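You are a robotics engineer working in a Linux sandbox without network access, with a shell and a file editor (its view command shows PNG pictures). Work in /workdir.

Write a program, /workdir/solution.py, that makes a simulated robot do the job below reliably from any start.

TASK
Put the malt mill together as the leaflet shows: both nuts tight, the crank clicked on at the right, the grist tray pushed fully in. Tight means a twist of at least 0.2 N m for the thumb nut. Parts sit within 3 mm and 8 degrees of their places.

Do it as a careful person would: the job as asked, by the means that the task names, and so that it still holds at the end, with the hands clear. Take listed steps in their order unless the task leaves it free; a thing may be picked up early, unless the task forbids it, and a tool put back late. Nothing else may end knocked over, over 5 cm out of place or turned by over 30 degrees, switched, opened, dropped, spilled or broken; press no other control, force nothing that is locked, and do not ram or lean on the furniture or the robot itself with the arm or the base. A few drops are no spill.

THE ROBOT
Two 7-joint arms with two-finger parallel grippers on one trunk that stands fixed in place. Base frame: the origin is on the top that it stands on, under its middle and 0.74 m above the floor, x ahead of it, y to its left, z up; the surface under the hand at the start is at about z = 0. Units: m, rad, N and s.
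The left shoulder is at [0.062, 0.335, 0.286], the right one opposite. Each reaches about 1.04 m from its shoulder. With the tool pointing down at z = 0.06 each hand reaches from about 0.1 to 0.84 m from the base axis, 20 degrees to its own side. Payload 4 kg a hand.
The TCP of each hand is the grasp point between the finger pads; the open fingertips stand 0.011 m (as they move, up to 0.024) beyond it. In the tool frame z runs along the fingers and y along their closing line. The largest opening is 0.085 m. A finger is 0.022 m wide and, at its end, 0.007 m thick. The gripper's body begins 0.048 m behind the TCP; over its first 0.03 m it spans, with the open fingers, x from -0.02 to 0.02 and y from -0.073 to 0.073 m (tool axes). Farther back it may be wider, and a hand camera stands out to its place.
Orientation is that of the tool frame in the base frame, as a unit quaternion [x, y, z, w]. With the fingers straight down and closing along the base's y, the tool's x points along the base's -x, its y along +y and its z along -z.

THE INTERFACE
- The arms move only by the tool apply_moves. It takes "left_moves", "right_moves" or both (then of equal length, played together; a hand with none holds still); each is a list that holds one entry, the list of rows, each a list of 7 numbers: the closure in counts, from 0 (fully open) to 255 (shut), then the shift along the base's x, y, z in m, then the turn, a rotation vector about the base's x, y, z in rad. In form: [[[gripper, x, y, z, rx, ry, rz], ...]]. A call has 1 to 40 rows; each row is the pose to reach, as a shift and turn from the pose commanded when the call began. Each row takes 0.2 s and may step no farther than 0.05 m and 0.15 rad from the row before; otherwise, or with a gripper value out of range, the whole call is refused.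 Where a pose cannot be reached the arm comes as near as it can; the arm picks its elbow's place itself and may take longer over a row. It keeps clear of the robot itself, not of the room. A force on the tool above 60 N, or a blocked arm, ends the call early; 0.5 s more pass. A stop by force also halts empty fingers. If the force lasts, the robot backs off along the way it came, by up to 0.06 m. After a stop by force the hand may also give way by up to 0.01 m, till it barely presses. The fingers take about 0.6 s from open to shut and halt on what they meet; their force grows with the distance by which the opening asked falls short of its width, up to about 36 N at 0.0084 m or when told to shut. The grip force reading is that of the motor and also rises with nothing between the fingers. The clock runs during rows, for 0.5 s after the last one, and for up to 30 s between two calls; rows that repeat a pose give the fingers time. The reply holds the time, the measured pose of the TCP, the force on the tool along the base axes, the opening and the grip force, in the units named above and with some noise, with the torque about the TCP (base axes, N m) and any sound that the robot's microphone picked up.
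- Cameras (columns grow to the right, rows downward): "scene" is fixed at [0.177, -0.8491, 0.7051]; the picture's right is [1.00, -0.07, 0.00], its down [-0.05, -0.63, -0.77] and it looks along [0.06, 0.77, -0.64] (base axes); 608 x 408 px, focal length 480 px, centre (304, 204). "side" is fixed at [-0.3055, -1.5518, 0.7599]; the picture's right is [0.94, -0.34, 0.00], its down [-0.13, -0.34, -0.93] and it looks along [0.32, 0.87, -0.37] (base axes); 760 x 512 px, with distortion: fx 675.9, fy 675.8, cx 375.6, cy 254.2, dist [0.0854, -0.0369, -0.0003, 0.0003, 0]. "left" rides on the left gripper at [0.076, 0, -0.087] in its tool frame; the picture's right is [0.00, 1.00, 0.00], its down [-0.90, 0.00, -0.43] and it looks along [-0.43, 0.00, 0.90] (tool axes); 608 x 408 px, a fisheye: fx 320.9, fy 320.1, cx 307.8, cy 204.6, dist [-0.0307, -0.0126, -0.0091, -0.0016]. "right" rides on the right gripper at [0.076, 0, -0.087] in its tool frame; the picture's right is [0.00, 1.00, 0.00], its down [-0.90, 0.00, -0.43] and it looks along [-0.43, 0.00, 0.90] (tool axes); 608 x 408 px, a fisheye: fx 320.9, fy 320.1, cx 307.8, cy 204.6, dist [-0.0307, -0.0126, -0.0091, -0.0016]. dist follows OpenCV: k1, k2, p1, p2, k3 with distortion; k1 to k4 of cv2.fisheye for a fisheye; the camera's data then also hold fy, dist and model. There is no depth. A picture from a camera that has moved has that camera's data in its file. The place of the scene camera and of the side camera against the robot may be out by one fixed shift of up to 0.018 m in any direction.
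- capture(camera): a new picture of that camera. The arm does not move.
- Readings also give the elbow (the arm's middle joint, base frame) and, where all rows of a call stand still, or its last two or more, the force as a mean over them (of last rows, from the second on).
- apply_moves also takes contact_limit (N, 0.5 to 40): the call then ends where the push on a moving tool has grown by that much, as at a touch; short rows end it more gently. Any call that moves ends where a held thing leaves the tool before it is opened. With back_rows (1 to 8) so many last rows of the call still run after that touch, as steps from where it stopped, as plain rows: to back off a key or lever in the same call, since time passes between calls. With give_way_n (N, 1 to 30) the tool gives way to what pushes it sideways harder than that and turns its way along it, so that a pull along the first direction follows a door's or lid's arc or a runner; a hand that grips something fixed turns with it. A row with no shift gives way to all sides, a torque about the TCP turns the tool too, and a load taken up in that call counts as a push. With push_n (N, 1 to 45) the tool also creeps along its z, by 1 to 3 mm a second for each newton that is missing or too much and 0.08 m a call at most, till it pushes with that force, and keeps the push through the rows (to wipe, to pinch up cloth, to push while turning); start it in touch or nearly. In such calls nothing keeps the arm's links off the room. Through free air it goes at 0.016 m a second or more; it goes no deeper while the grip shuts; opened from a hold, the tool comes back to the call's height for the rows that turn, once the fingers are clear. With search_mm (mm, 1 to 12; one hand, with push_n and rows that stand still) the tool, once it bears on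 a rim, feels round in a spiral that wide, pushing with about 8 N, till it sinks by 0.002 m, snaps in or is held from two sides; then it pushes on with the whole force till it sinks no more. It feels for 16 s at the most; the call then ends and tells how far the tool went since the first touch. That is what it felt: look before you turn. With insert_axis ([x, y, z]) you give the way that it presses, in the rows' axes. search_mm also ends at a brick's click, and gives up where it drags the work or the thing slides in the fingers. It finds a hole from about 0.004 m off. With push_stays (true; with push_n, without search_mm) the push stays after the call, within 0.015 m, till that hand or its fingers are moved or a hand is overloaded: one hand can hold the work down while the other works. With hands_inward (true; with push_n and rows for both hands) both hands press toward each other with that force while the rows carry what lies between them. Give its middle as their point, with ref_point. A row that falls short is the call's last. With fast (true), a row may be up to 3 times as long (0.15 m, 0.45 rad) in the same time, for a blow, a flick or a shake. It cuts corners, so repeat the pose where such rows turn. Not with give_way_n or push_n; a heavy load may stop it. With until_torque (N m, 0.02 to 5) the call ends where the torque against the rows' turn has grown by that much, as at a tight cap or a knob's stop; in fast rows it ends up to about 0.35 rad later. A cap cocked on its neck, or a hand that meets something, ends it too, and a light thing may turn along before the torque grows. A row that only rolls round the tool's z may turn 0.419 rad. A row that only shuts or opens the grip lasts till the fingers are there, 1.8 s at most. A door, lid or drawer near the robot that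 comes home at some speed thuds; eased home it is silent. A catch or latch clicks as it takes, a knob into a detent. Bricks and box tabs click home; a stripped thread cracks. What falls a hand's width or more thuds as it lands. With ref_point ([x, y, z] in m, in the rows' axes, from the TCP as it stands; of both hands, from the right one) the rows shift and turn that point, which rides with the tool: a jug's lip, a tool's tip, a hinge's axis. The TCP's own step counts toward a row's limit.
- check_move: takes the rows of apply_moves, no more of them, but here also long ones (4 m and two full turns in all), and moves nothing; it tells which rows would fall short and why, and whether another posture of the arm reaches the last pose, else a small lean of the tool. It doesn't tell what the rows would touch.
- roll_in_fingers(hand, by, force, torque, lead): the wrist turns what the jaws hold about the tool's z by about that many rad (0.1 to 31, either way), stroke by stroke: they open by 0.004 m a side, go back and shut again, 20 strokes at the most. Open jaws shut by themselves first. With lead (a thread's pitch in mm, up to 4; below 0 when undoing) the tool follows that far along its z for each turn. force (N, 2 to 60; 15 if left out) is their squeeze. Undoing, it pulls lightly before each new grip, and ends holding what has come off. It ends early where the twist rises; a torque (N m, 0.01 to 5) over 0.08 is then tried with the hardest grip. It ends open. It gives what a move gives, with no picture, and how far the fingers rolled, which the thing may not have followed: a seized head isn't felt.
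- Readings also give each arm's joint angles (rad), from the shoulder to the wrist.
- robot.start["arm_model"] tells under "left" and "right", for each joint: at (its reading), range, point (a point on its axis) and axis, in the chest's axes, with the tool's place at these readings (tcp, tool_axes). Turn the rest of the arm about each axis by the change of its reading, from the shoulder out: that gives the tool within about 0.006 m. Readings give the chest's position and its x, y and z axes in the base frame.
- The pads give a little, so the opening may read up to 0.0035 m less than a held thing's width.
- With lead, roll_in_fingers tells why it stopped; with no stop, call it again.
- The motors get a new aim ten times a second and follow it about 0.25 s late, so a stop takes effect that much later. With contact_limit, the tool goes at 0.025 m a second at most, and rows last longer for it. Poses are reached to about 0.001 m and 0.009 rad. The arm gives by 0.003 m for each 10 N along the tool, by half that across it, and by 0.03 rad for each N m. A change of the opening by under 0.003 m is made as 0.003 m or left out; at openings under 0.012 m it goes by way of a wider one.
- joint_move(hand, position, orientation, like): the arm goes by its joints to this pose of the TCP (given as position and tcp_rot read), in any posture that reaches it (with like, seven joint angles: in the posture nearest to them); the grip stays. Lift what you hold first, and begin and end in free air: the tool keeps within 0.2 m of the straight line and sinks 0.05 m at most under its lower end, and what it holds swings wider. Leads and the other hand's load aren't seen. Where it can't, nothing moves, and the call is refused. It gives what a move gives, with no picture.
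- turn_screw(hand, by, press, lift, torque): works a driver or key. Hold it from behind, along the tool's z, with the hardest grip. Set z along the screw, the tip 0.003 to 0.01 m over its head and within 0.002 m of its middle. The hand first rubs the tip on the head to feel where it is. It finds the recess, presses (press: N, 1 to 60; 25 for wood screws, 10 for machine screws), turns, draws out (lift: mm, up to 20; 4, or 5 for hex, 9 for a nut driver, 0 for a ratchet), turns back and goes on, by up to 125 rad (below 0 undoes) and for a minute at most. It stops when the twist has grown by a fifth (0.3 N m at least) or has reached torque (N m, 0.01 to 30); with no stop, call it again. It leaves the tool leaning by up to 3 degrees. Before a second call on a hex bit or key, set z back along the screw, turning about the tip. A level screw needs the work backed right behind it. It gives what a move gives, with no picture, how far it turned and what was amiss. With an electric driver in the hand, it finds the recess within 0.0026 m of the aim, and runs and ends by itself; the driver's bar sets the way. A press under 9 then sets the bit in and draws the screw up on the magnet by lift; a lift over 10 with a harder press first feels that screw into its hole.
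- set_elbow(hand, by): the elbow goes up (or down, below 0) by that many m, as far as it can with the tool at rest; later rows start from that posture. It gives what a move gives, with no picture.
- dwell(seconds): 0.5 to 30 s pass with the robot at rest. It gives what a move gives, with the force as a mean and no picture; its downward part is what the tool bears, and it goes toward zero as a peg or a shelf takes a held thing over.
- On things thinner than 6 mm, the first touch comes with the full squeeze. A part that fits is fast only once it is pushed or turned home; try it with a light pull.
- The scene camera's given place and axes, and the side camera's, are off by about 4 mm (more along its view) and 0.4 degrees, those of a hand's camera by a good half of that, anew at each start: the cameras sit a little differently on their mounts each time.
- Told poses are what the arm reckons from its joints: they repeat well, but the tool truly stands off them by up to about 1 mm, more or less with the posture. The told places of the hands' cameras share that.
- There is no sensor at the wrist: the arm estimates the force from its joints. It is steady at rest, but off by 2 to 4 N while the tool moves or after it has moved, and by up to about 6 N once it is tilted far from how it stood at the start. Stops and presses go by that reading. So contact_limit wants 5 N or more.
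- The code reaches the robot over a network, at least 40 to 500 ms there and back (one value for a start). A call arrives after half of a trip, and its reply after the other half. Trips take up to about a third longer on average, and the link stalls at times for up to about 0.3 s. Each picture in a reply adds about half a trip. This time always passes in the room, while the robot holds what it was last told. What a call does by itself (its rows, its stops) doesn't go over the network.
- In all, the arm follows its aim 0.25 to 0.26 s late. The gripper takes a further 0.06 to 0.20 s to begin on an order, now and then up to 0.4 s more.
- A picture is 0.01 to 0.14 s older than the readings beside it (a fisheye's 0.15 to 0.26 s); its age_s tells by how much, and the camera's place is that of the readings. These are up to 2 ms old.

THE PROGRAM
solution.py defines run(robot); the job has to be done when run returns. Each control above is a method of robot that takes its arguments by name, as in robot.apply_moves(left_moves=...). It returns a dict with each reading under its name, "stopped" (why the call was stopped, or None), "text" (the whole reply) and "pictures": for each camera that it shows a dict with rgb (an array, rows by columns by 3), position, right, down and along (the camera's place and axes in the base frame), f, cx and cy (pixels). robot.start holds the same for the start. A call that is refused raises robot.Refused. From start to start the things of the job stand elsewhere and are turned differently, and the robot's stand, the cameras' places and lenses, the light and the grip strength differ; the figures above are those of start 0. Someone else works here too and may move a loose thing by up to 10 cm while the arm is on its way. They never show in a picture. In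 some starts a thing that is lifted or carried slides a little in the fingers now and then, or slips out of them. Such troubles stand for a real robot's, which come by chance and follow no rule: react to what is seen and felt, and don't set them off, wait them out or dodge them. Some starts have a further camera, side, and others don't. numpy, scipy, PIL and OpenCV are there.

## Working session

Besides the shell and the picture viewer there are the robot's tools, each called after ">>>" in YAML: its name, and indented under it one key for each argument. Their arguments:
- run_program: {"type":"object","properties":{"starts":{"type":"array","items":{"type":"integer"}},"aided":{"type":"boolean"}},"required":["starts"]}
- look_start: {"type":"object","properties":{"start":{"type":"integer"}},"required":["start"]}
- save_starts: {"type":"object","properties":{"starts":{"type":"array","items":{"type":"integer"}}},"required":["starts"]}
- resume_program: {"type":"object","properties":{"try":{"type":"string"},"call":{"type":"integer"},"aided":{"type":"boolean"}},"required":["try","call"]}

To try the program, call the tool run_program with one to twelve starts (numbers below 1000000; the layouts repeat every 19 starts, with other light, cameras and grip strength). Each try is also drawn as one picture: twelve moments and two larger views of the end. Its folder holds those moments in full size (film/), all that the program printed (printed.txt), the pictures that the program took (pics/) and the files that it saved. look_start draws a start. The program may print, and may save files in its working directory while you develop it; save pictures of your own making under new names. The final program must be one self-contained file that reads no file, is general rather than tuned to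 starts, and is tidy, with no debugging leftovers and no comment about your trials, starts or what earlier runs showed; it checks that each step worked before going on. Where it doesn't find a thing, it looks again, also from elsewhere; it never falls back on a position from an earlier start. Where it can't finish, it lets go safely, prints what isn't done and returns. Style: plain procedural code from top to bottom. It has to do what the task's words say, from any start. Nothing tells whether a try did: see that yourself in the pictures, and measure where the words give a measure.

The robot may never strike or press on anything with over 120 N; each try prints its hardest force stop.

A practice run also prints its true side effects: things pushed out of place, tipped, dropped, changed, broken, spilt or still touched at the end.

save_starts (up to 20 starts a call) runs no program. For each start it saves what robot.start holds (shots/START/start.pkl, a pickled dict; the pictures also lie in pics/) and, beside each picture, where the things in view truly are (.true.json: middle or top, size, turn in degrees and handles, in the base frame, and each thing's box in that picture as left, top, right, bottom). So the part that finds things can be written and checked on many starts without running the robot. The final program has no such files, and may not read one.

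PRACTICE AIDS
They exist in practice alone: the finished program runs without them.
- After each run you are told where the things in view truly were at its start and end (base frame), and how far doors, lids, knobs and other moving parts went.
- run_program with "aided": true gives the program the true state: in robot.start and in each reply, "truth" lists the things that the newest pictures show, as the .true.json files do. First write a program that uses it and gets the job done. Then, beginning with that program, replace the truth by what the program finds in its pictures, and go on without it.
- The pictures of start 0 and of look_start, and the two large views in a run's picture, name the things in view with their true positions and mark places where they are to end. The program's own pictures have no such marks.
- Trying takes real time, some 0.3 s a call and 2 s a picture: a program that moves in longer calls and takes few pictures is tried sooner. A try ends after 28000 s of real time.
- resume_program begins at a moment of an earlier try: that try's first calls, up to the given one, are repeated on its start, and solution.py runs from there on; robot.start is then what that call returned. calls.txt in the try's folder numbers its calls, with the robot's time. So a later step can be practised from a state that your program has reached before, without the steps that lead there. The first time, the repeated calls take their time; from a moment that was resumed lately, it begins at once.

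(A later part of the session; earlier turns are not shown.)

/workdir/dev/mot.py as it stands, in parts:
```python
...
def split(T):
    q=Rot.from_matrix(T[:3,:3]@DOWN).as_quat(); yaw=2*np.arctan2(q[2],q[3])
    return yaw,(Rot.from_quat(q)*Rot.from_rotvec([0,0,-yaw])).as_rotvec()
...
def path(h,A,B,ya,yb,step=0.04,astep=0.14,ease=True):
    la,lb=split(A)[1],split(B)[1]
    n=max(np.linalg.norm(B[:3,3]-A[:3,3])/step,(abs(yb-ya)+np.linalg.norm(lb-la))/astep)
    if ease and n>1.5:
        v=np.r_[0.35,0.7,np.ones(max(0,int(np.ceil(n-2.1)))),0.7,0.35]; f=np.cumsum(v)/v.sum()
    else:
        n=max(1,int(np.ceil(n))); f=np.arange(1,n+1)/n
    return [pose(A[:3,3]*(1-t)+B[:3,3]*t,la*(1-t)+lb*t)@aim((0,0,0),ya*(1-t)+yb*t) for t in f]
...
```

View /workdir/runs/047_start238/film.png

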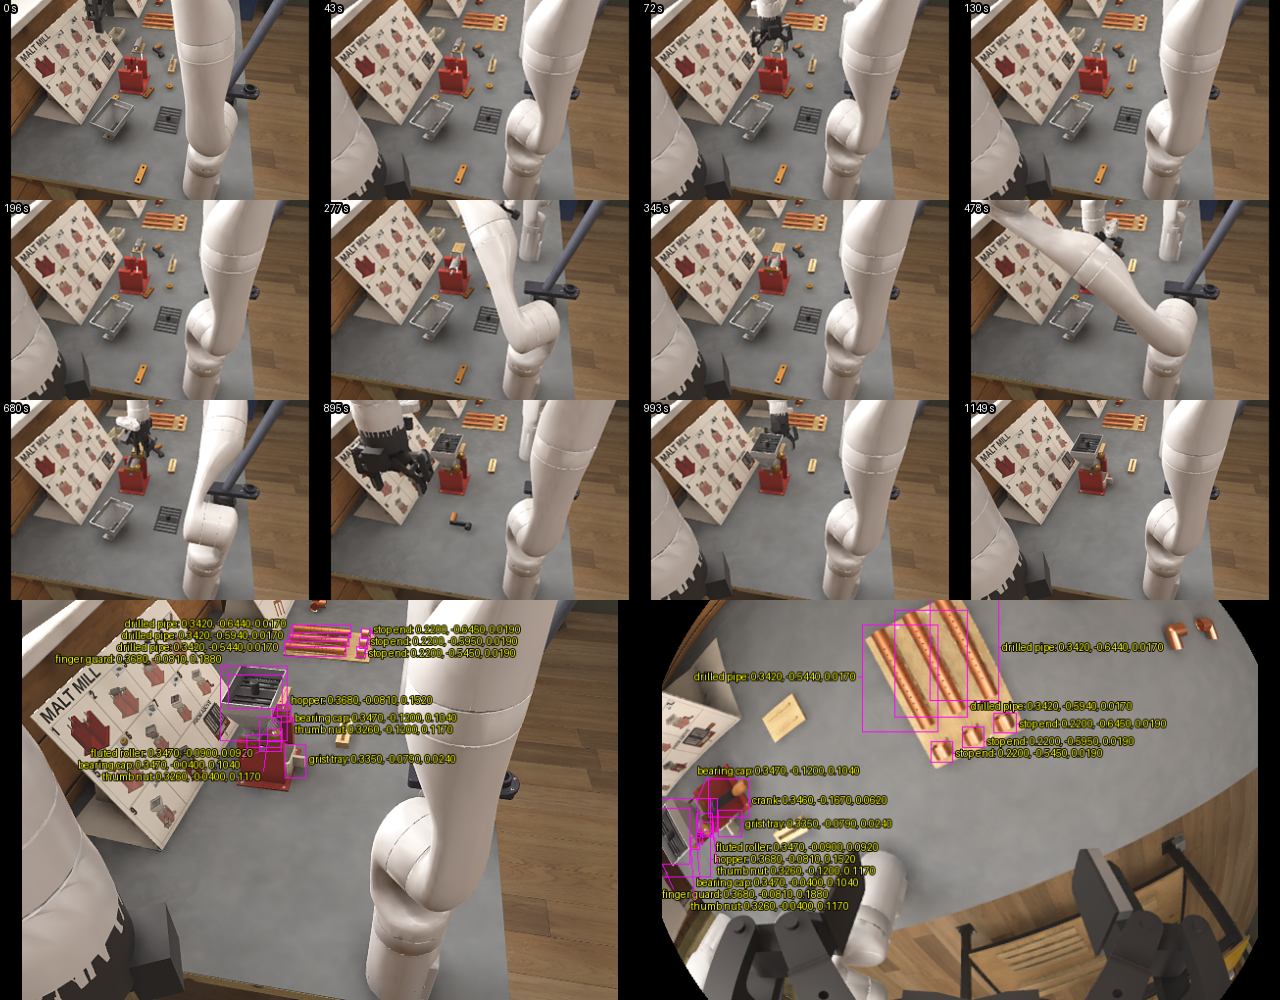

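```bash
cd /workdir; cat > /tmp/t21.py <<'EOF'
import cv2,glob,os,numpy as np
rows=[];ims=[]
for r in sorted(glob.glob('runs/047_start*')):
    P=sorted((f for f in glob.glob(r+'/pics/*.png') if 'left' in f or 'right' in f),key=lambda f:int(os.path.basename(f).split('_')[0]))
    a=np.hstack([cv2.resize(cv2.imread(f)[::-1,::-1],None,fx=0.5,fy=0.5,interpolation=cv2.INTER_AREA) for f in P[-2:]]); cv2.putText(a,r[-3:],(5,20),0,0.7,(0,255,0),2); ims.append(a)
cv2.imwrite('pics/v.png',np.vstack([np.hstack(ims[i:i+3]) for i in range(0,12,3)]))
EOF
python3 /tmp/t21.py; ls runs/047_start238/pics | grep png | tail -22 | tr '\n' ' '; wc -l runs/043_start216/calls.txt; tail -4 runs/043_start216/calls.txt
```

```text
450_right.png 458_left.png 461_left.png 464_left.png 467_left.png 470_left.png 473_left.png 482_right.png 489_right.png 500_right.png 511_right.png 521_right.png 531_right.png 541_right.png 546_right.png 553_right.png 565_right.png 573_right.png 577_right.png 581_right.png 594_right.png 597_right.png 790 runs/043_start216/calls.txt
787 1965.6 s apply_moves
788 1967.0 s apply_moves
789 1969.0 s joint_move
790 1970.4 s apply_moves
```

View /workdir/pics/v.png

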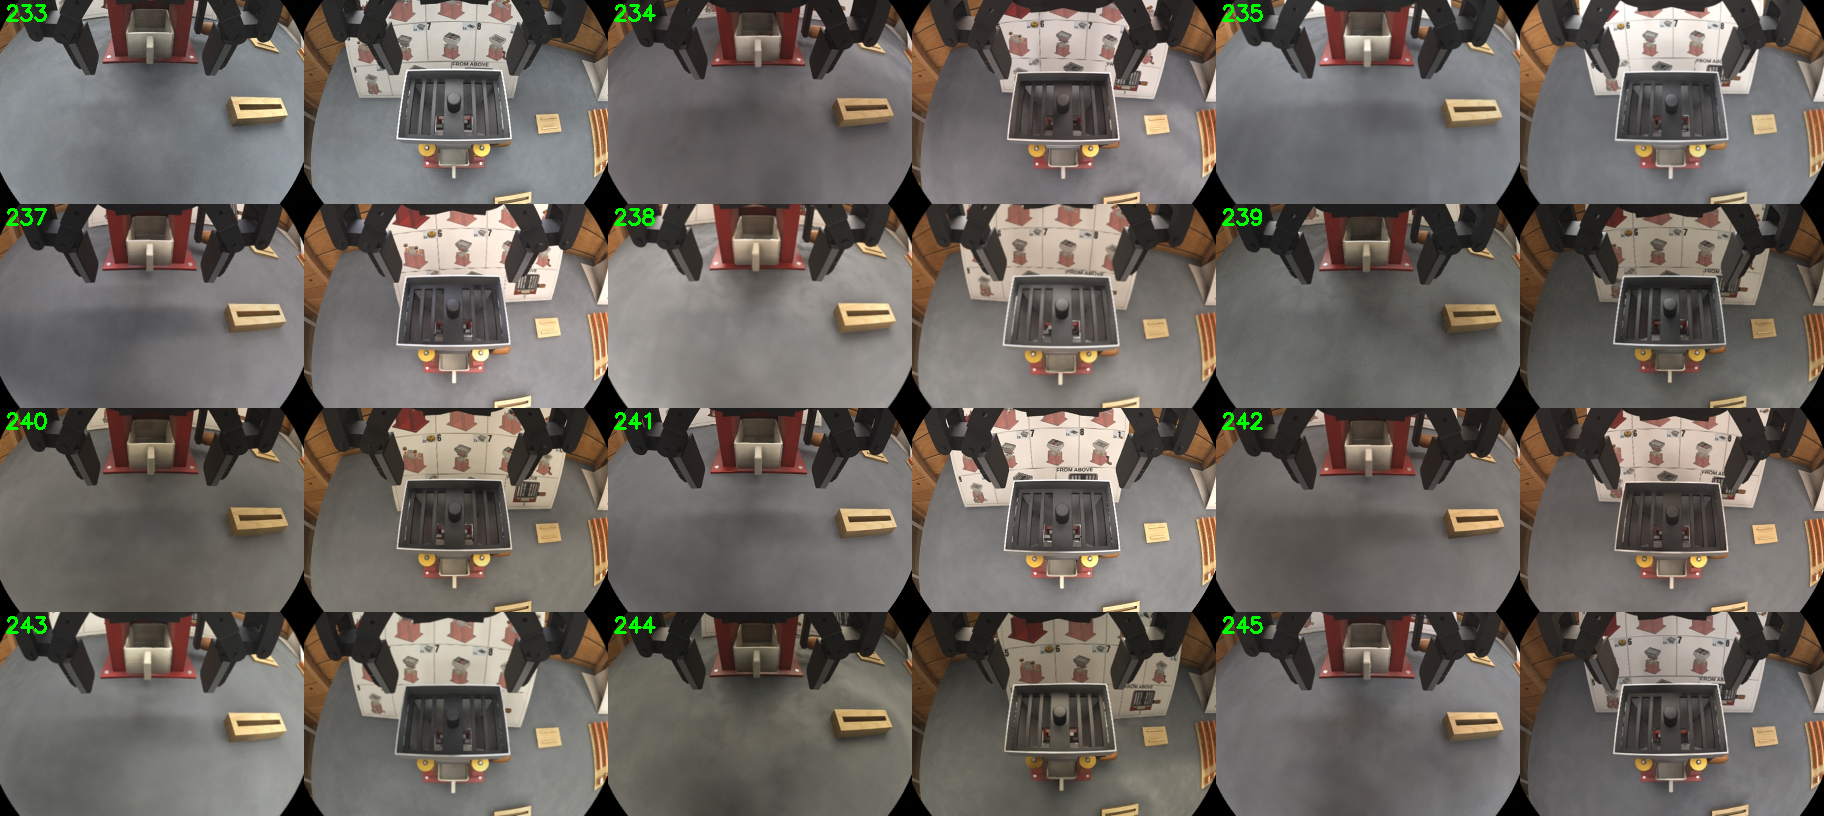

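>>> run_program:
  starts: [246,247,248,249,250,251,255,257,263,265,266,268]

```text
start 246: the program ran to its end; ended at 942 s after 463 calls; force stops 0; side effects: none; picture: runs/048_start246/film.png
truly, at the start (base frame, m): fluted roller middle [0.396, -0.341, 0.023], turned 180.0 degrees; crush plate middle [0.215, -0.21, 0.032], turned -90.0 degrees; bearing cap middle [0.17, -0.116, 0.006], turned -74.0 degrees; bearing cap middle [0.354, -0.21, 0.006], turned -14.0 degrees; hopper middle [0.473, 0.253, 0.042], turned 120.0 degrees; finger guard middle [0.296, 0.112, 0.014], turned 102.0 degrees; grist tray middle [0.339, -0.451, 0.02], turned -88.0 degrees; thumb nut middle [0.229, -0.035, 0.007], turned -178.0 degrees; thumb nut middle [0.201, 0.061, 0.007], turned -169.0 degrees; crank middle [0.25, -0.32, 0.011], turned 9.0 degrees; leaflet middle [0.571, -0.103, 0.133], turned -91.0 degrees
truly, at the end (base frame, m): fluted roller middle [0.347, -0.09, 0.092], turned -180.0 degrees; crush plate middle [0.368, -0.08, 0.096], turned -90.0 degrees; bearing cap middle [0.347, -0.04, 0.104], turned -90.0 degrees; bearing cap middle [0.347, -0.12, 0.104], turned -90.0 degrees; hopper middle [0.368, -0.08, 0.152], turned -90.0 degrees; finger guard middle [0.368, -0.081, 0.188], turned 90.0 degrees; grist tray middle [0.335, -0.079, 0.024], turned -91.0 degrees; thumb nut middle [0.326, -0.04, 0.117], turned 135.0 degrees; thumb nut middle [0.326, -0.12, 0.117], turned 0.0 degrees; crank middle [0.347, -0.167, 0.062], turned 180.0 degrees; stop end middle [0.22, -0.595, 0.019], turned -90.0 degrees; stop end middle [0.22, -0.645, 0.019], turned -90.0 degrees; stop end middle [0.22, -0.545, 0.019], turned -90.0 degrees; drilled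 pipe middle [0.342, -0.594, 0.017], turned -90.0 degrees; drilled pipe middle [0.342, -0.644, 0.017], turned -90.0 degrees; drilled pipe middle [0.342, -0.544, 0.017], turned -90.0 degrees
tray: it slipped out of the fingers
The mill is put together.

start 247: the program ran to its end; ended at 1095 s after 508 calls; force stops 0; side effects: none; picture: runs/048_start247/film.png
truly, at the start (base frame, m): fluted roller middle [0.446, -0.291, 0.023], turned 180.0 degrees; crush plate middle [0.265, -0.16, 0.032], turned -90.0 degrees; bearing cap middle [0.197, -0.031, 0.006], turned -168.0 degrees; bearing cap middle [0.251, 0.018, 0.006], turned 22.0 degrees; hopper middle [0.47, 0.311, 0.042], turned 47.0 degrees; finger guard middle [0.159, 0.21, 0.014], turned -167.0 degrees; grist tray middle [0.298, -0.414, 0.02], turned -94.0 degrees; thumb nut middle [0.271, 0.09, 0.007], turned 48.0 degrees; thumb nut middle [0.381, 0.106, 0.007], turned 142.0 degrees; crank middle [0.431, -0.155, 0.011], turned 18.0 degrees; leaflet middle [0.593, 0.008, 0.133], turned -89.0 degrees; drilled pipe middle [0.392, -0.494, 0.017], turned -90.0 degrees; stop end middle [0.27, -0.495, 0.019], turned -90.0 degrees; drilled pipe middle [0.392, -0.544, 0.017], turned -90.0 degrees
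truly, at the end (base frame, m): fluted roller middle [0.397, -0.04, 0.092], turned -180.0 degrees; crush plate middle [0.418, -0.03, 0.096], turned -90.0 degrees; bearing cap middle [0.397, -0.07, 0.104], turned -90.0 degrees; bearing cap middle [0.397, 0.01, 0.104], turned 90.0 degrees; hopper middle [0.418, -0.029, 0.152], turned 90.0 degrees; finger guard middle [0.419, -0.029, 0.188], turned 90.0 degrees; grist tray middle [0.385, -0.029, 0.024], turned -90.0 degrees; thumb nut middle [0.376, -0.07, 0.117], turned -3.0 degrees; thumb nut middle [0.376, 0.01, 0.117], turned 95.0 degrees; crank middle [0.398, -0.117, 0.062], turned 0.0 degrees; stop end middle [0.27, -0.595, 0.019], turned -90.0 degrees; stop end middle [0.27, -0.545, 0.019], turned -90.0 degrees; stop end middle [0.27, -0.495, 0.019], turned -90.0 degrees; drilled pipe middle [0.392, -0.594, 0.017], turned -90.0 degrees; drilled pipe middle [0.392, -0.544, 0.017], turned -90.0 degrees; drilled pipe middle [0.392, -0.494, 0.017], turned -90.0 degrees
crank: it slipped out of the fingers
crank: it slipped out of the fingers
The mill is put together.

start 248: the program ran to its end; ended at 848 s after 390 calls; force stops 0; side effects: none; picture: runs/048_start248/film.png
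truly, at the start (base frame, m): fluted roller middle [0.446, -0.191, 0.023], turned 180.0 degrees; crush plate middle [0.265, -0.06, 0.032], turned -90.0 degrees; bearing cap middle [0.196, -0.03, 0.006], turned 91.0 degrees; bearing cap middle [0.374, 0.226, 0.006], turned -82.0 degrees; hopper middle [0.357, 0.406, 0.042], turned -50.0 degrees; finger guard middle [0.083, 0.179, 0.014], turned 36.0 degrees; grist tray middle [0.375, -0.203, 0.02], turned 5.0 degrees; thumb nut middle [0.311, 0.236, 0.007], turned 88.0 degrees; thumb nut middle [0.266, 0.05, 0.007], turned 137.0 degrees; crank middle [0.243, -0.161, 0.011], turned 9.0 degrees; leaflet middle [0.602, 0.117, 0.133], turned -96.0 degrees; drilled pipe middle [0.392, -0.394, 0.017], turned -90.0 degrees; stop end middle [0.27, -0.395, 0.019], turned -90.0 degrees; drilled pipe middle [0.392, -0.444, 0.017], turned -90.0 degrees; stop end middle [0.27, -0.445, 0.019], turned -90.0 degrees; drilled pipe middle [0.392, -0.494, 0.017], turned -90.0 degrees
truly, at the end (base frame, m): fluted roller middle [0.397, 0.06, 0.092], turned 180.0 degrees; crush plate middle [0.418, 0.07, 0.096], turned 90.0 degrees; bearing cap middle [0.397, 0.029, 0.104], turned 90.0 degrees; bearing cap middle [0.397, 0.11, 0.104], turned 90.0 degrees; hopper middle [0.418, 0.07, 0.152], turned 90.0 degrees; finger guard middle [0.418, 0.07, 0.188], turned -90.0 degrees; grist tray middle [0.386, 0.071, 0.024], turned -90.0 degrees; thumb nut middle [0.376, 0.03, 0.117], turned 41.0 degrees; thumb nut middle [0.376, 0.11, 0.117], turned 86.0 degrees; crank middle [0.396, -0.017, 0.062], turned 180.0 degrees; stop end middle [0.27, -0.495, 0.019], turned -90.0 degrees; stop end middle [0.27, -0.445, 0.019], turned -90.0 degrees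; drilled pipe middle [0.392, -0.494, 0.017], turned -90.0 degrees; four-way tee middle [0.431, -0.67, 0.022], turned -90.0 degrees; stop end middle [0.27, -0.395, 0.019], turned -90.0 degrees; drilled pipe middle [0.392, -0.444, 0.017], turned -90.0 degrees
The mill is put together.

start 249: the program ran to its end; ended at 1121 s after 549 calls; force stops 0; side effects: none; picture: runs/048_start249/film.png
truly, at the start (base frame, m): fluted roller middle [0.446, -0.241, 0.023], turned 180.0 degrees; crush plate middle [0.265, -0.11, 0.032], turned -90.0 degrees; bearing cap middle [0.201, 0.318, 0.006], turned -90.0 degrees; bearing cap middle [0.246, -0.013, 0.006], turned 35.0 degrees; hopper middle [0.558, 0.267, 0.042], turned -107.0 degrees; finger guard middle [0.401, 0.287, 0.014], turned -4.0 degrees; grist tray middle [0.275, -0.331, 0.02], turned -65.0 degrees; thumb nut middle [0.31, 0.153, 0.007], turned 130.0 degrees; thumb nut middle [0.455, 0.136, 0.007], turned -57.0 degrees; crank middle [0.36, -0.166, 0.011], turned -15.0 degrees; leaflet middle [0.626, -0.049, 0.133], turned -93.0 degrees; drilled pipe middle [0.392, -0.444, 0.017], turned -90.0 degrees; stop end middle [0.27, -0.445, 0.019], turned -90.0 degrees
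truly, at the end (base frame, m): fluted roller middle [0.397, 0.009, 0.092], turned 180.0 degrees; crush plate middle [0.418, 0.02, 0.096], turned -90.0 degrees; bearing cap middle [0.397, 0.059, 0.104], turned 91.0 degrees; bearing cap middle [0.397, -0.021, 0.104], turned -90.0 degrees; hopper middle [0.419, 0.02, 0.152], turned 90.0 degrees; finger guard middle [0.419, 0.019, 0.188], turned -90.0 degrees; grist tray middle [0.385, 0.021, 0.024], turned -90.0 degrees; thumb nut middle [0.376, 0.06, 0.117], turned 89.0 degrees; thumb nut middle [0.376, -0.02, 0.117], turned -102.0 degrees; crank middle [0.395, -0.067, 0.062], turned 180.0 degrees; stop end middle [0.27, -0.545, 0.019], turned -90.0 degrees; stop end middle [0.27, -0.495, 0.019], turned -90.0 degrees; drilled pipe middle [0.392, -0.544, 0.017], turned -90.0 degrees; stop end middle [0.27, -0.445, 0.019], turned -90.0 degrees; drilled pipe middle [0.392, -0.494, 0.017], turned -90.0 degrees; drilled pipe middle [0.392, -0.444, 0.017], turned -90.0 degrees
cap 1: it slipped out of the fingers
crank: the fingers did not close on it as they should
The mill is put together.

start 250: the program ran to its end; ended at 899 s after 420 calls; force stops 0; side effects: none; picture: runs/048_start250/film.png
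truly, at the start (base frame, m): fluted roller middle [0.446, -0.191, 0.023], turned 180.0 degrees; crush plate middle [0.265, -0.06, 0.032], turned -90.0 degrees; bearing cap middle [0.238, 0.262, 0.006], turned 134.0 degrees; bearing cap middle [0.37, 0.183, 0.006], turned -63.0 degrees; hopper middle [0.154, 0.153, 0.042], turned 96.0 degrees; finger guard middle [0.343, 0.421, 0.014], turned -50.0 degrees; grist tray middle [0.359, -0.278, 0.02], turned 9.0 degrees; thumb nut middle [0.454, 0.288, 0.007], turned 103.0 degrees; thumb nut middle [0.395, 0.26, 0.007], turned 33.0 degrees; crank middle [0.183, -0.058, 0.011], turned -34.0 degrees; leaflet middle [0.601, 0.015, 0.133], turned -91.0 degrees
truly, at the end (base frame, m): fluted roller middle [0.397, 0.06, 0.092], turned 180.0 degrees; crush plate middle [0.418, 0.069, 0.096], turned 90.0 degrees; bearing cap middle [0.397, 0.11, 0.104], turned 90.0 degrees; bearing cap middle [0.397, 0.029, 0.104], turned 90.0 degrees; hopper middle [0.418, 0.07, 0.152], turned 90.0 degrees; finger guard middle [0.419, 0.071, 0.188], turned -90.0 degrees; grist tray middle [0.385, 0.071, 0.024], turned -90.0 degrees; thumb nut middle [0.376, 0.03, 0.117], turned 48.0 degrees; thumb nut middle [0.376, 0.11, 0.117], turned -159.0 degrees; crank middle [0.396, -0.017, 0.062], turned 180.0 degrees; stop end middle [0.27, -0.495, 0.019], turned -90.0 degrees; stop end middle [0.27, -0.445, 0.019], turned -90.0 degrees; drilled pipe middle [0.392, -0.494, 0.017], turned -90.0 degrees; four-way tee middle [0.431, -0.67, 0.022], turned -90.0 degrees; stop end middle [0.27, -0.395, 0.019], turned -90.0 degrees; drilled pipe middle [0.392, -0.444, 0.017], turned -90.0 degrees
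nut 2: the fingers did not close on it as they should
The mill is put together.

start 251: the program ran to its end; ended at 917 s after 382 calls; force stops 0; side effects: none; picture: runs/048_start251/film.png
truly, at the start (base frame, m): fluted roller middle [0.446, -0.191, 0.023], turned 180.0 degrees; crush plate middle [0.265, -0.06, 0.032], turned -90.0 degrees; bearing cap middle [0.558, 0.366, 0.006], turned -8.0 degrees; bearing cap middle [0.36, -0.038, 0.006], turned 75.0 degrees; hopper middle [0.309, 0.163, 0.042], turned -170.0 degrees; finger guard middle [0.186, 0.432, 0.014], turned -76.0 degrees; grist tray middle [0.119, -0.121, 0.02], turned -175.0 degrees; thumb nut middle [0.215, 0.259, 0.007], turned -90.0 degrees; thumb nut middle [0.157, 0.159, 0.007], turned -87.0 degrees; crank middle [0.34, -0.164, 0.011], turned -22.0 degrees; leaflet middle [0.628, -0.009, 0.133], turned -88.0 degrees
truly, at the end (base frame, m): fluted roller middle [0.397, 0.06, 0.092], turned 180.0 degrees; crush plate middle [0.418, 0.069, 0.096], turned 90.0 degrees; bearing cap middle [0.397, 0.03, 0.104], turned 90.0 degrees; bearing cap middle [0.397, 0.11, 0.104], turned 90.0 degrees; hopper middle [0.418, 0.07, 0.152], turned -90.0 degrees; finger guard middle [0.418, 0.07, 0.188], turned -90.0 degrees; grist tray middle [0.385, 0.07, 0.024], turned -89.0 degrees; thumb nut middle [0.376, 0.11, 0.117], turned -134.0 degrees; thumb nut middle [0.376, 0.03, 0.117], turned 17.0 degrees; crank middle [0.395, -0.017, 0.062], turned 180.0 degrees; stop end middle [0.27, -0.495, 0.019], turned -90.0 degrees; stop end middle [0.27, -0.445, 0.019], turned -90.0 degrees; drilled pipe middle [0.392, -0.494, 0.017], turned -90.0 degrees; four-way tee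 middle [0.431, -0.67, 0.022], turned -90.0 degrees; stop end middle [0.27, -0.395, 0.019], turned -90.0 degrees; drilled pipe middle [0.392, -0.444, 0.017], turned -90.0 degrees
The mill is put together.

start 255: the program ran to its end; ended at 1731 s after 854 calls; force stops 0; side effects: none; picture: runs/048_start255/film.png
truly, at the start (base frame, m): fluted roller middle [0.346, -0.241, 0.023], turned 180.0 degrees; crush plate middle [0.165, -0.11, 0.032], turned -90.0 degrees; bearing cap middle [0.131, 0.016, 0.006], turned 71.0 degrees; bearing cap middle [0.263, -0.11, 0.006], turned 95.0 degrees; hopper middle [0.285, 0.32, 0.042], turned -179.0 degrees; finger guard middle [0.315, 0.213, 0.014], turned 175.0 degrees; grist tray middle [0.281, -0.366, 0.02], turned -92.0 degrees; thumb nut middle [0.191, 0.164, 0.007], turned 42.0 degrees; thumb nut middle [0.16, 0.078, 0.007], turned -142.0 degrees; crank middle [0.245, -0.218, 0.011], turned -21.0 degrees; leaflet middle [0.514, 0.001, 0.133], turned -91.0 degrees
truly, at the end (base frame, m): fluted roller middle [0.297, 0.01, 0.092], turned 180.0 degrees; bearing cap middle [0.297, -0.021, 0.104], turned 90.0 degrees; bearing cap middle [0.297, 0.06, 0.104], turned 90.0 degrees; hopper middle [0.319, 0.019, 0.152], turned -90.0 degrees; finger guard middle [0.32, 0.02, 0.188], turned 90.0 degrees; grist tray middle [0.279, 0.24, 0.02], turned -45.0 degrees; thumb nut middle [0.276, 0.06, 0.117], turned -2.0 degrees; thumb nut middle [0.276, -0.02, 0.117], turned 174.0 degrees; crank middle [0.297, -0.067, 0.062], turned 179.0 degrees; leaflet middle [0.514, 0.001, 0.133], turned -91.0 degrees
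guard: the fingers did not close on it as they should
guard: it does not sit on its seat
tray: it slipped out of the fingers
tray: no grasp serves for its seat
tray: the right hand has no clear way
tray: the right hand has no clear way
tray: the right hand has no clear way
tray: the right hand has no clear way
tray: the right hand has no clear way
tray: the right hand has no clear way
tray: the right hand has no clear way
tray: the right hand has no clear way
tray: the right hand has no clear way
tray: the right hand has no clear way
tray: the right hand has no clear way
tray: the right hand has no clear way
the right hand has no clear way
Not done: tray (slide in), tray (push home), hopper (look over), hopper (lower in), guard (lower in)

start 257: the program ran to its end; ended at 1070 s after 508 calls; force stops 0; side effects: none; picture: runs/048_start257/film.png
truly, at the start (base frame, m): fluted roller middle [0.396, -0.341, 0.023], turned 180.0 degrees; crush plate middle [0.215, -0.21, 0.032], turned -90.0 degrees; bearing cap middle [0.234, 0.322, 0.006], turned -8.0 degrees; bearing cap middle [0.284, -0.031, 0.006], turned 163.0 degrees; hopper middle [0.362, 0.167, 0.042], turned -106.0 degrees; finger guard middle [0.187, 0.09, 0.014], turned -93.0 degrees; grist tray middle [0.525, -0.379, 0.02], turned 172.0 degrees; thumb nut middle [0.403, 0.023, 0.007], turned 149.0 degrees; thumb nut middle [0.207, -0.079, 0.007], turned -155.0 degrees; crank middle [0.286, -0.314, 0.011], turned -39.0 degrees; leaflet middle [0.563, -0.044, 0.133], turned -95.0 degrees
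truly, at the end (base frame, m): fluted roller middle [0.347, -0.09, 0.092], turned -180.0 degrees; crush plate middle [0.368, -0.08, 0.096], turned -90.0 degrees; bearing cap middle [0.347, -0.12, 0.104], turned 90.0 degrees; bearing cap middle [0.347, -0.04, 0.104], turned 90.0 degrees; hopper middle [0.368, -0.08, 0.152], turned -90.0 degrees; finger guard middle [0.368, -0.08, 0.188], turned -90.0 degrees; grist tray middle [0.335, -0.081, 0.024], turned -90.0 degrees; thumb nut middle [0.326, -0.12, 0.117], turned 105.0 degrees; thumb nut middle [0.326, -0.04, 0.117], turned 157.0 degrees; crank middle [0.347, -0.167, 0.062], turned 2.0 degrees; stop end middle [0.22, -0.595, 0.019], turned -90.0 degrees; stop end middle [0.22, -0.645, 0.019], turned -90.0 degrees; stop end middle [0.22, -0.545, 0.019], turned -90.0 degrees; drilled pipe middle [0.342, -0.594, 0.017], turned -90.0 degrees; drilled pipe middle [0.342, -0.644, 0.017], turned -90.0 degrees; drilled pipe middle [0.342, -0.544, 0.017], turned -90.0 degrees
hopper: it slipped out of the fingers
tray: it slipped out of the fingers
The mill is put together.

start 263: the program ran to its end; ended at 907 s after 437 calls; force stops 0; side effects: none; picture: runs/048_start263/film.png
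truly, at the start (base frame, m): fluted roller middle [0.446, -0.291, 0.023], turned 180.0 degrees; crush plate middle [0.265, -0.16, 0.032], turned -90.0 degrees; bearing cap middle [0.484, 0.178, 0.006], turned 84.0 degrees; bearing cap middle [0.231, -0.085, 0.006], turned 4.0 degrees; hopper middle [0.339, 0.288, 0.042], turned -4.0 degrees; finger guard middle [0.203, 0.104, 0.014], turned -7.0 degrees; grist tray middle [0.203, -0.382, 0.02], turned -85.0 degrees; thumb nut middle [0.277, 0.022, 0.007], turned -57.0 degrees; thumb nut middle [0.302, -0.037, 0.007], turned 0.0 degrees; crank middle [0.297, -0.273, 0.011], turned 5.0 degrees; drilled pipe middle [0.392, -0.494, 0.017], turned -90.0 degrees; leaflet middle [0.591, -0.118, 0.133], turned -87.0 degrees; drilled pipe middle [0.392, -0.544, 0.017], turned -90.0 degrees; drilled pipe middle [0.392, -0.594, 0.017], turned -90.0 degrees; stop end middle [0.27, -0.495, 0.019], turned -90.0 degrees; stop end middle [0.27, -0.545, 0.019], turned -90.0 degrees
truly, at the end (base frame, m): fluted roller middle [0.397, -0.04, 0.092], turned 180.0 degrees; crush plate middle [0.418, -0.03, 0.096], turned -90.0 degrees; bearing cap middle [0.397, -0.07, 0.104], turned 90.0 degrees; bearing cap middle [0.397, 0.01, 0.104], turned 90.0 degrees; hopper middle [0.418, -0.03, 0.152], turned 90.0 degrees; finger guard middle [0.419, -0.029, 0.188], turned 90.0 degrees; grist tray middle [0.385, -0.029, 0.024], turned -90.0 degrees; thumb nut middle [0.376, 0.01, 0.117], turned -103.0 degrees; thumb nut middle [0.376, -0.07, 0.117], turned 172.0 degrees; crank middle [0.397, -0.117, 0.062], turned 0.0 degrees; stop end middle [0.27, -0.595, 0.019], turned -90.0 degrees; stop end middle [0.27, -0.545, 0.019], turned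 -90.0 degrees; stop end middle [0.27, -0.495, 0.019], turned -90.0 degrees; drilled pipe middle [0.392, -0.594, 0.017], turned -90.0 degrees; drilled pipe middle [0.392, -0.544, 0.017], turned -90.0 degrees; drilled pipe middle [0.392, -0.494, 0.017], turned -90.0 degrees
tray: the fingers did not close on it as they should
The mill is put together.

start 265: the program ran to its end; ended at 908 s after 406 calls; force stops 0; side effects: none; picture: runs/048_start265/film.png
truly, at the start (base frame, m): fluted roller middle [0.396, -0.341, 0.023], turned 180.0 degrees; crush plate middle [0.215, -0.21, 0.032], turned -90.0 degrees; bearing cap middle [0.17, -0.116, 0.006], turned -74.0 degrees; bearing cap middle [0.353, -0.21, 0.006], turned -14.0 degrees; hopper middle [0.474, 0.253, 0.042], turned 120.0 degrees; finger guard middle [0.296, 0.112, 0.014], turned 102.0 degrees; grist tray middle [0.339, -0.451, 0.02], turned -88.0 degrees; thumb nut middle [0.229, -0.035, 0.007], turned -178.0 degrees; thumb nut middle [0.201, 0.061, 0.007], turned -169.0 degrees; crank middle [0.25, -0.32, 0.011], turned 9.0 degrees; leaflet middle [0.571, -0.103, 0.133], turned -91.0 degrees; drilled pipe middle [0.342, -0.544, 0.017], turned -90.0 degrees; drilled pipe middle [0.342, -0.594, 0.017], turned -90.0 degrees; stop end middle [0.22, -0.545, 0.019], turned -90.0 degrees; drilled pipe middle [0.342, -0.644, 0.017], turned -90.0 degrees; stop end middle [0.22, -0.595, 0.019], turned -90.0 degrees
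truly, at the end (base frame, m): fluted roller middle [0.347, -0.09, 0.092], turned 180.0 degrees; crush plate middle [0.368, -0.08, 0.096], turned -90.0 degrees; bearing cap middle [0.347, -0.041, 0.104], turned -90.0 degrees; bearing cap middle [0.347, -0.12, 0.104], turned -90.0 degrees; hopper middle [0.368, -0.08, 0.152], turned -90.0 degrees; finger guard middle [0.369, -0.08, 0.188], turned 90.0 degrees; grist tray middle [0.335, -0.08, 0.024], turned -90.0 degrees; thumb nut middle [0.326, -0.12, 0.117], turned 131.0 degrees; thumb nut middle [0.326, -0.04, 0.117], turned 148.0 degrees; crank middle [0.347, -0.167, 0.062], turned 0.0 degrees; stop end middle [0.22, -0.595, 0.019], turned -90.0 degrees; stop end middle [0.22, -0.645, 0.019], turned -90.0 degrees; stop end middle [0.22, -0.545, 0.019], turned -90.0 degrees; drilled pipe middle [0.342, -0.594, 0.017], turned -90.0 degrees; drilled pipe middle [0.342, -0.644, 0.017], turned -90.0 degrees; drilled pipe middle [0.342, -0.544, 0.017], turned -90.0 degrees
The mill is put together.

start 266: the program ran to its end; ended at 798 s after 382 calls; force stops 0; side effects: none; picture: runs/048_start266/film.png
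truly, at the start (base frame, m): fluted roller middle [0.446, -0.291, 0.023], turned 180.0 degrees; crush plate middle [0.265, -0.16, 0.032], turned -90.0 degrees; bearing cap middle [0.197, -0.031, 0.006], turned -168.0 degrees; bearing cap middle [0.251, 0.018, 0.006], turned 22.0 degrees; hopper middle [0.47, 0.31, 0.042], turned 47.0 degrees; finger guard middle [0.159, 0.21, 0.014], turned -167.0 degrees; grist tray middle [0.298, -0.414, 0.02], turned -94.0 degrees; thumb nut middle [0.271, 0.09, 0.007], turned 48.0 degrees; thumb nut middle [0.381, 0.106, 0.007], turned 142.0 degrees; crank middle [0.431, -0.155, 0.011], turned 18.0 degrees; leaflet middle [0.593, 0.008, 0.133], turned -89.0 degrees; drilled pipe middle [0.392, -0.494, 0.017], turned -90.0 degrees
truly, at the end (base frame, m): fluted roller middle [0.397, -0.04, 0.092], turned 180.0 degrees; crush plate middle [0.418, -0.031, 0.096], turned -90.0 degrees; bearing cap middle [0.397, -0.07, 0.104], turned -90.0 degrees; bearing cap middle [0.397, 0.009, 0.104], turned 90.0 degrees; hopper middle [0.419, -0.03, 0.152], turned -90.0 degrees; finger guard middle [0.418, -0.03, 0.188], turned 90.0 degrees; grist tray middle [0.385, -0.03, 0.024], turned -90.0 degrees; thumb nut middle [0.376, 0.01, 0.117], turned 5.0 degrees; thumb nut middle [0.376, -0.07, 0.117], turned 100.0 degrees; crank middle [0.395, -0.117, 0.062], turned 180.0 degrees; stop end middle [0.27, -0.595, 0.019], turned -90.0 degrees; stop end middle [0.27, -0.545, 0.019], turned -90.0 degrees; stop end middle [0.27, -0.495, 0.019], turned -90.0 degrees; drilled pipe middle [0.392, -0.594, 0.017], turned -90.0 degrees; drilled pipe middle [0.392, -0.544, 0.017], turned -90.0 degrees; drilled pipe middle [0.392, -0.494, 0.017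], turned -90.0 degrees
tray: it does not sit on its seat
The mill is put together.

start 268: the program ran to its end; ended at 933 s after 433 calls; force stops 0; side effects: none; picture: runs/048_start268/film.png
truly, at the start (base frame, m): fluted roller middle [0.446, -0.241, 0.023], turned 180.0 degrees; crush plate middle [0.265, -0.11, 0.032], turned -90.0 degrees; bearing cap middle [0.201, 0.318, 0.006], turned -90.0 degrees; bearing cap middle [0.246, -0.013, 0.006], turned 35.0 degrees; hopper middle [0.558, 0.267, 0.042], turned -107.0 degrees; finger guard middle [0.401, 0.287, 0.014], turned -4.0 degrees; grist tray middle [0.275, -0.331, 0.02], turned -65.0 degrees; thumb nut middle [0.31, 0.153, 0.007], turned 130.0 degrees; thumb nut middle [0.455, 0.136, 0.007], turned -57.0 degrees; crank middle [0.36, -0.166, 0.011], turned -15.0 degrees; leaflet middle [0.626, -0.049, 0.133], turned -93.0 degrees
truly, at the end (base frame, m): fluted roller middle [0.397, 0.01, 0.092], turned 180.0 degrees; crush plate middle [0.418, 0.02, 0.096], turned -90.0 degrees; bearing cap middle [0.397, 0.06, 0.104], turned -90.0 degrees; bearing cap middle [0.397, -0.02, 0.104], turned -90.0 degrees; hopper middle [0.418, 0.02, 0.152], turned 90.0 degrees; finger guard middle [0.419, 0.019, 0.188], turned -90.0 degrees; grist tray middle [0.385, 0.02, 0.024], turned -90.0 degrees; thumb nut middle [0.376, -0.02, 0.117], turned 84.0 degrees; thumb nut middle [0.376, 0.06, 0.117], turned 113.0 degrees; crank middle [0.397, -0.067, 0.062], turned 1.0 degrees; stop end middle [0.27, -0.545, 0.019], turned -90.0 degrees; stop end middle [0.27, -0.495, 0.019], turned -90.0 degrees; drilled pipe middle [0.392, -0.544, 0.017], turned -90.0 degrees; stop end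 middle [0.27, -0.445, 0.019], turned -90.0 degrees; drilled pipe middle [0.392, -0.494, 0.017], turned -90.0 degrees; drilled pipe middle [0.392, -0.444, 0.017], turned -90.0 degrees
crank: the fingers did not close on it as they should
The mill is put together.
```

```bash
cd /workdir; cat src/*.py | cmp - solution.py && echo same; wc -l solution.py; ls runs | tail -15; cat runs/048_start255/printed.txt | head -80
```

```text
same
1611 solution.py
047_start243
047_start244
047_start245
048_start246
048_start247
048_start248
048_start249
048_start250
048_start251
048_start255
048_start257
048_start263
048_start265
048_start266
048_start268
guard: the fingers did not close on it as they should
guard: it does not sit on its seat
tray: it slipped out of the fingers
tray: no grasp serves for its seat
tray: the right hand has no clear way
tray: the right hand has no clear way
tray: the right hand has no clear way
tray: the right hand has no clear way
tray: the right hand has no clear way
tray: the right hand has no clear way
tray: the right hand has no clear way
tray: the right hand has no clear way
tray: the right hand has no clear way
tray: the right hand has no clear way
tray: the right hand has no clear way
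tray: the right hand has no clear way
the right hand has no clear way
Not done: tray (slide in), tray (push home), hopper (look over), hopper (lower in), guard (lower in)
```

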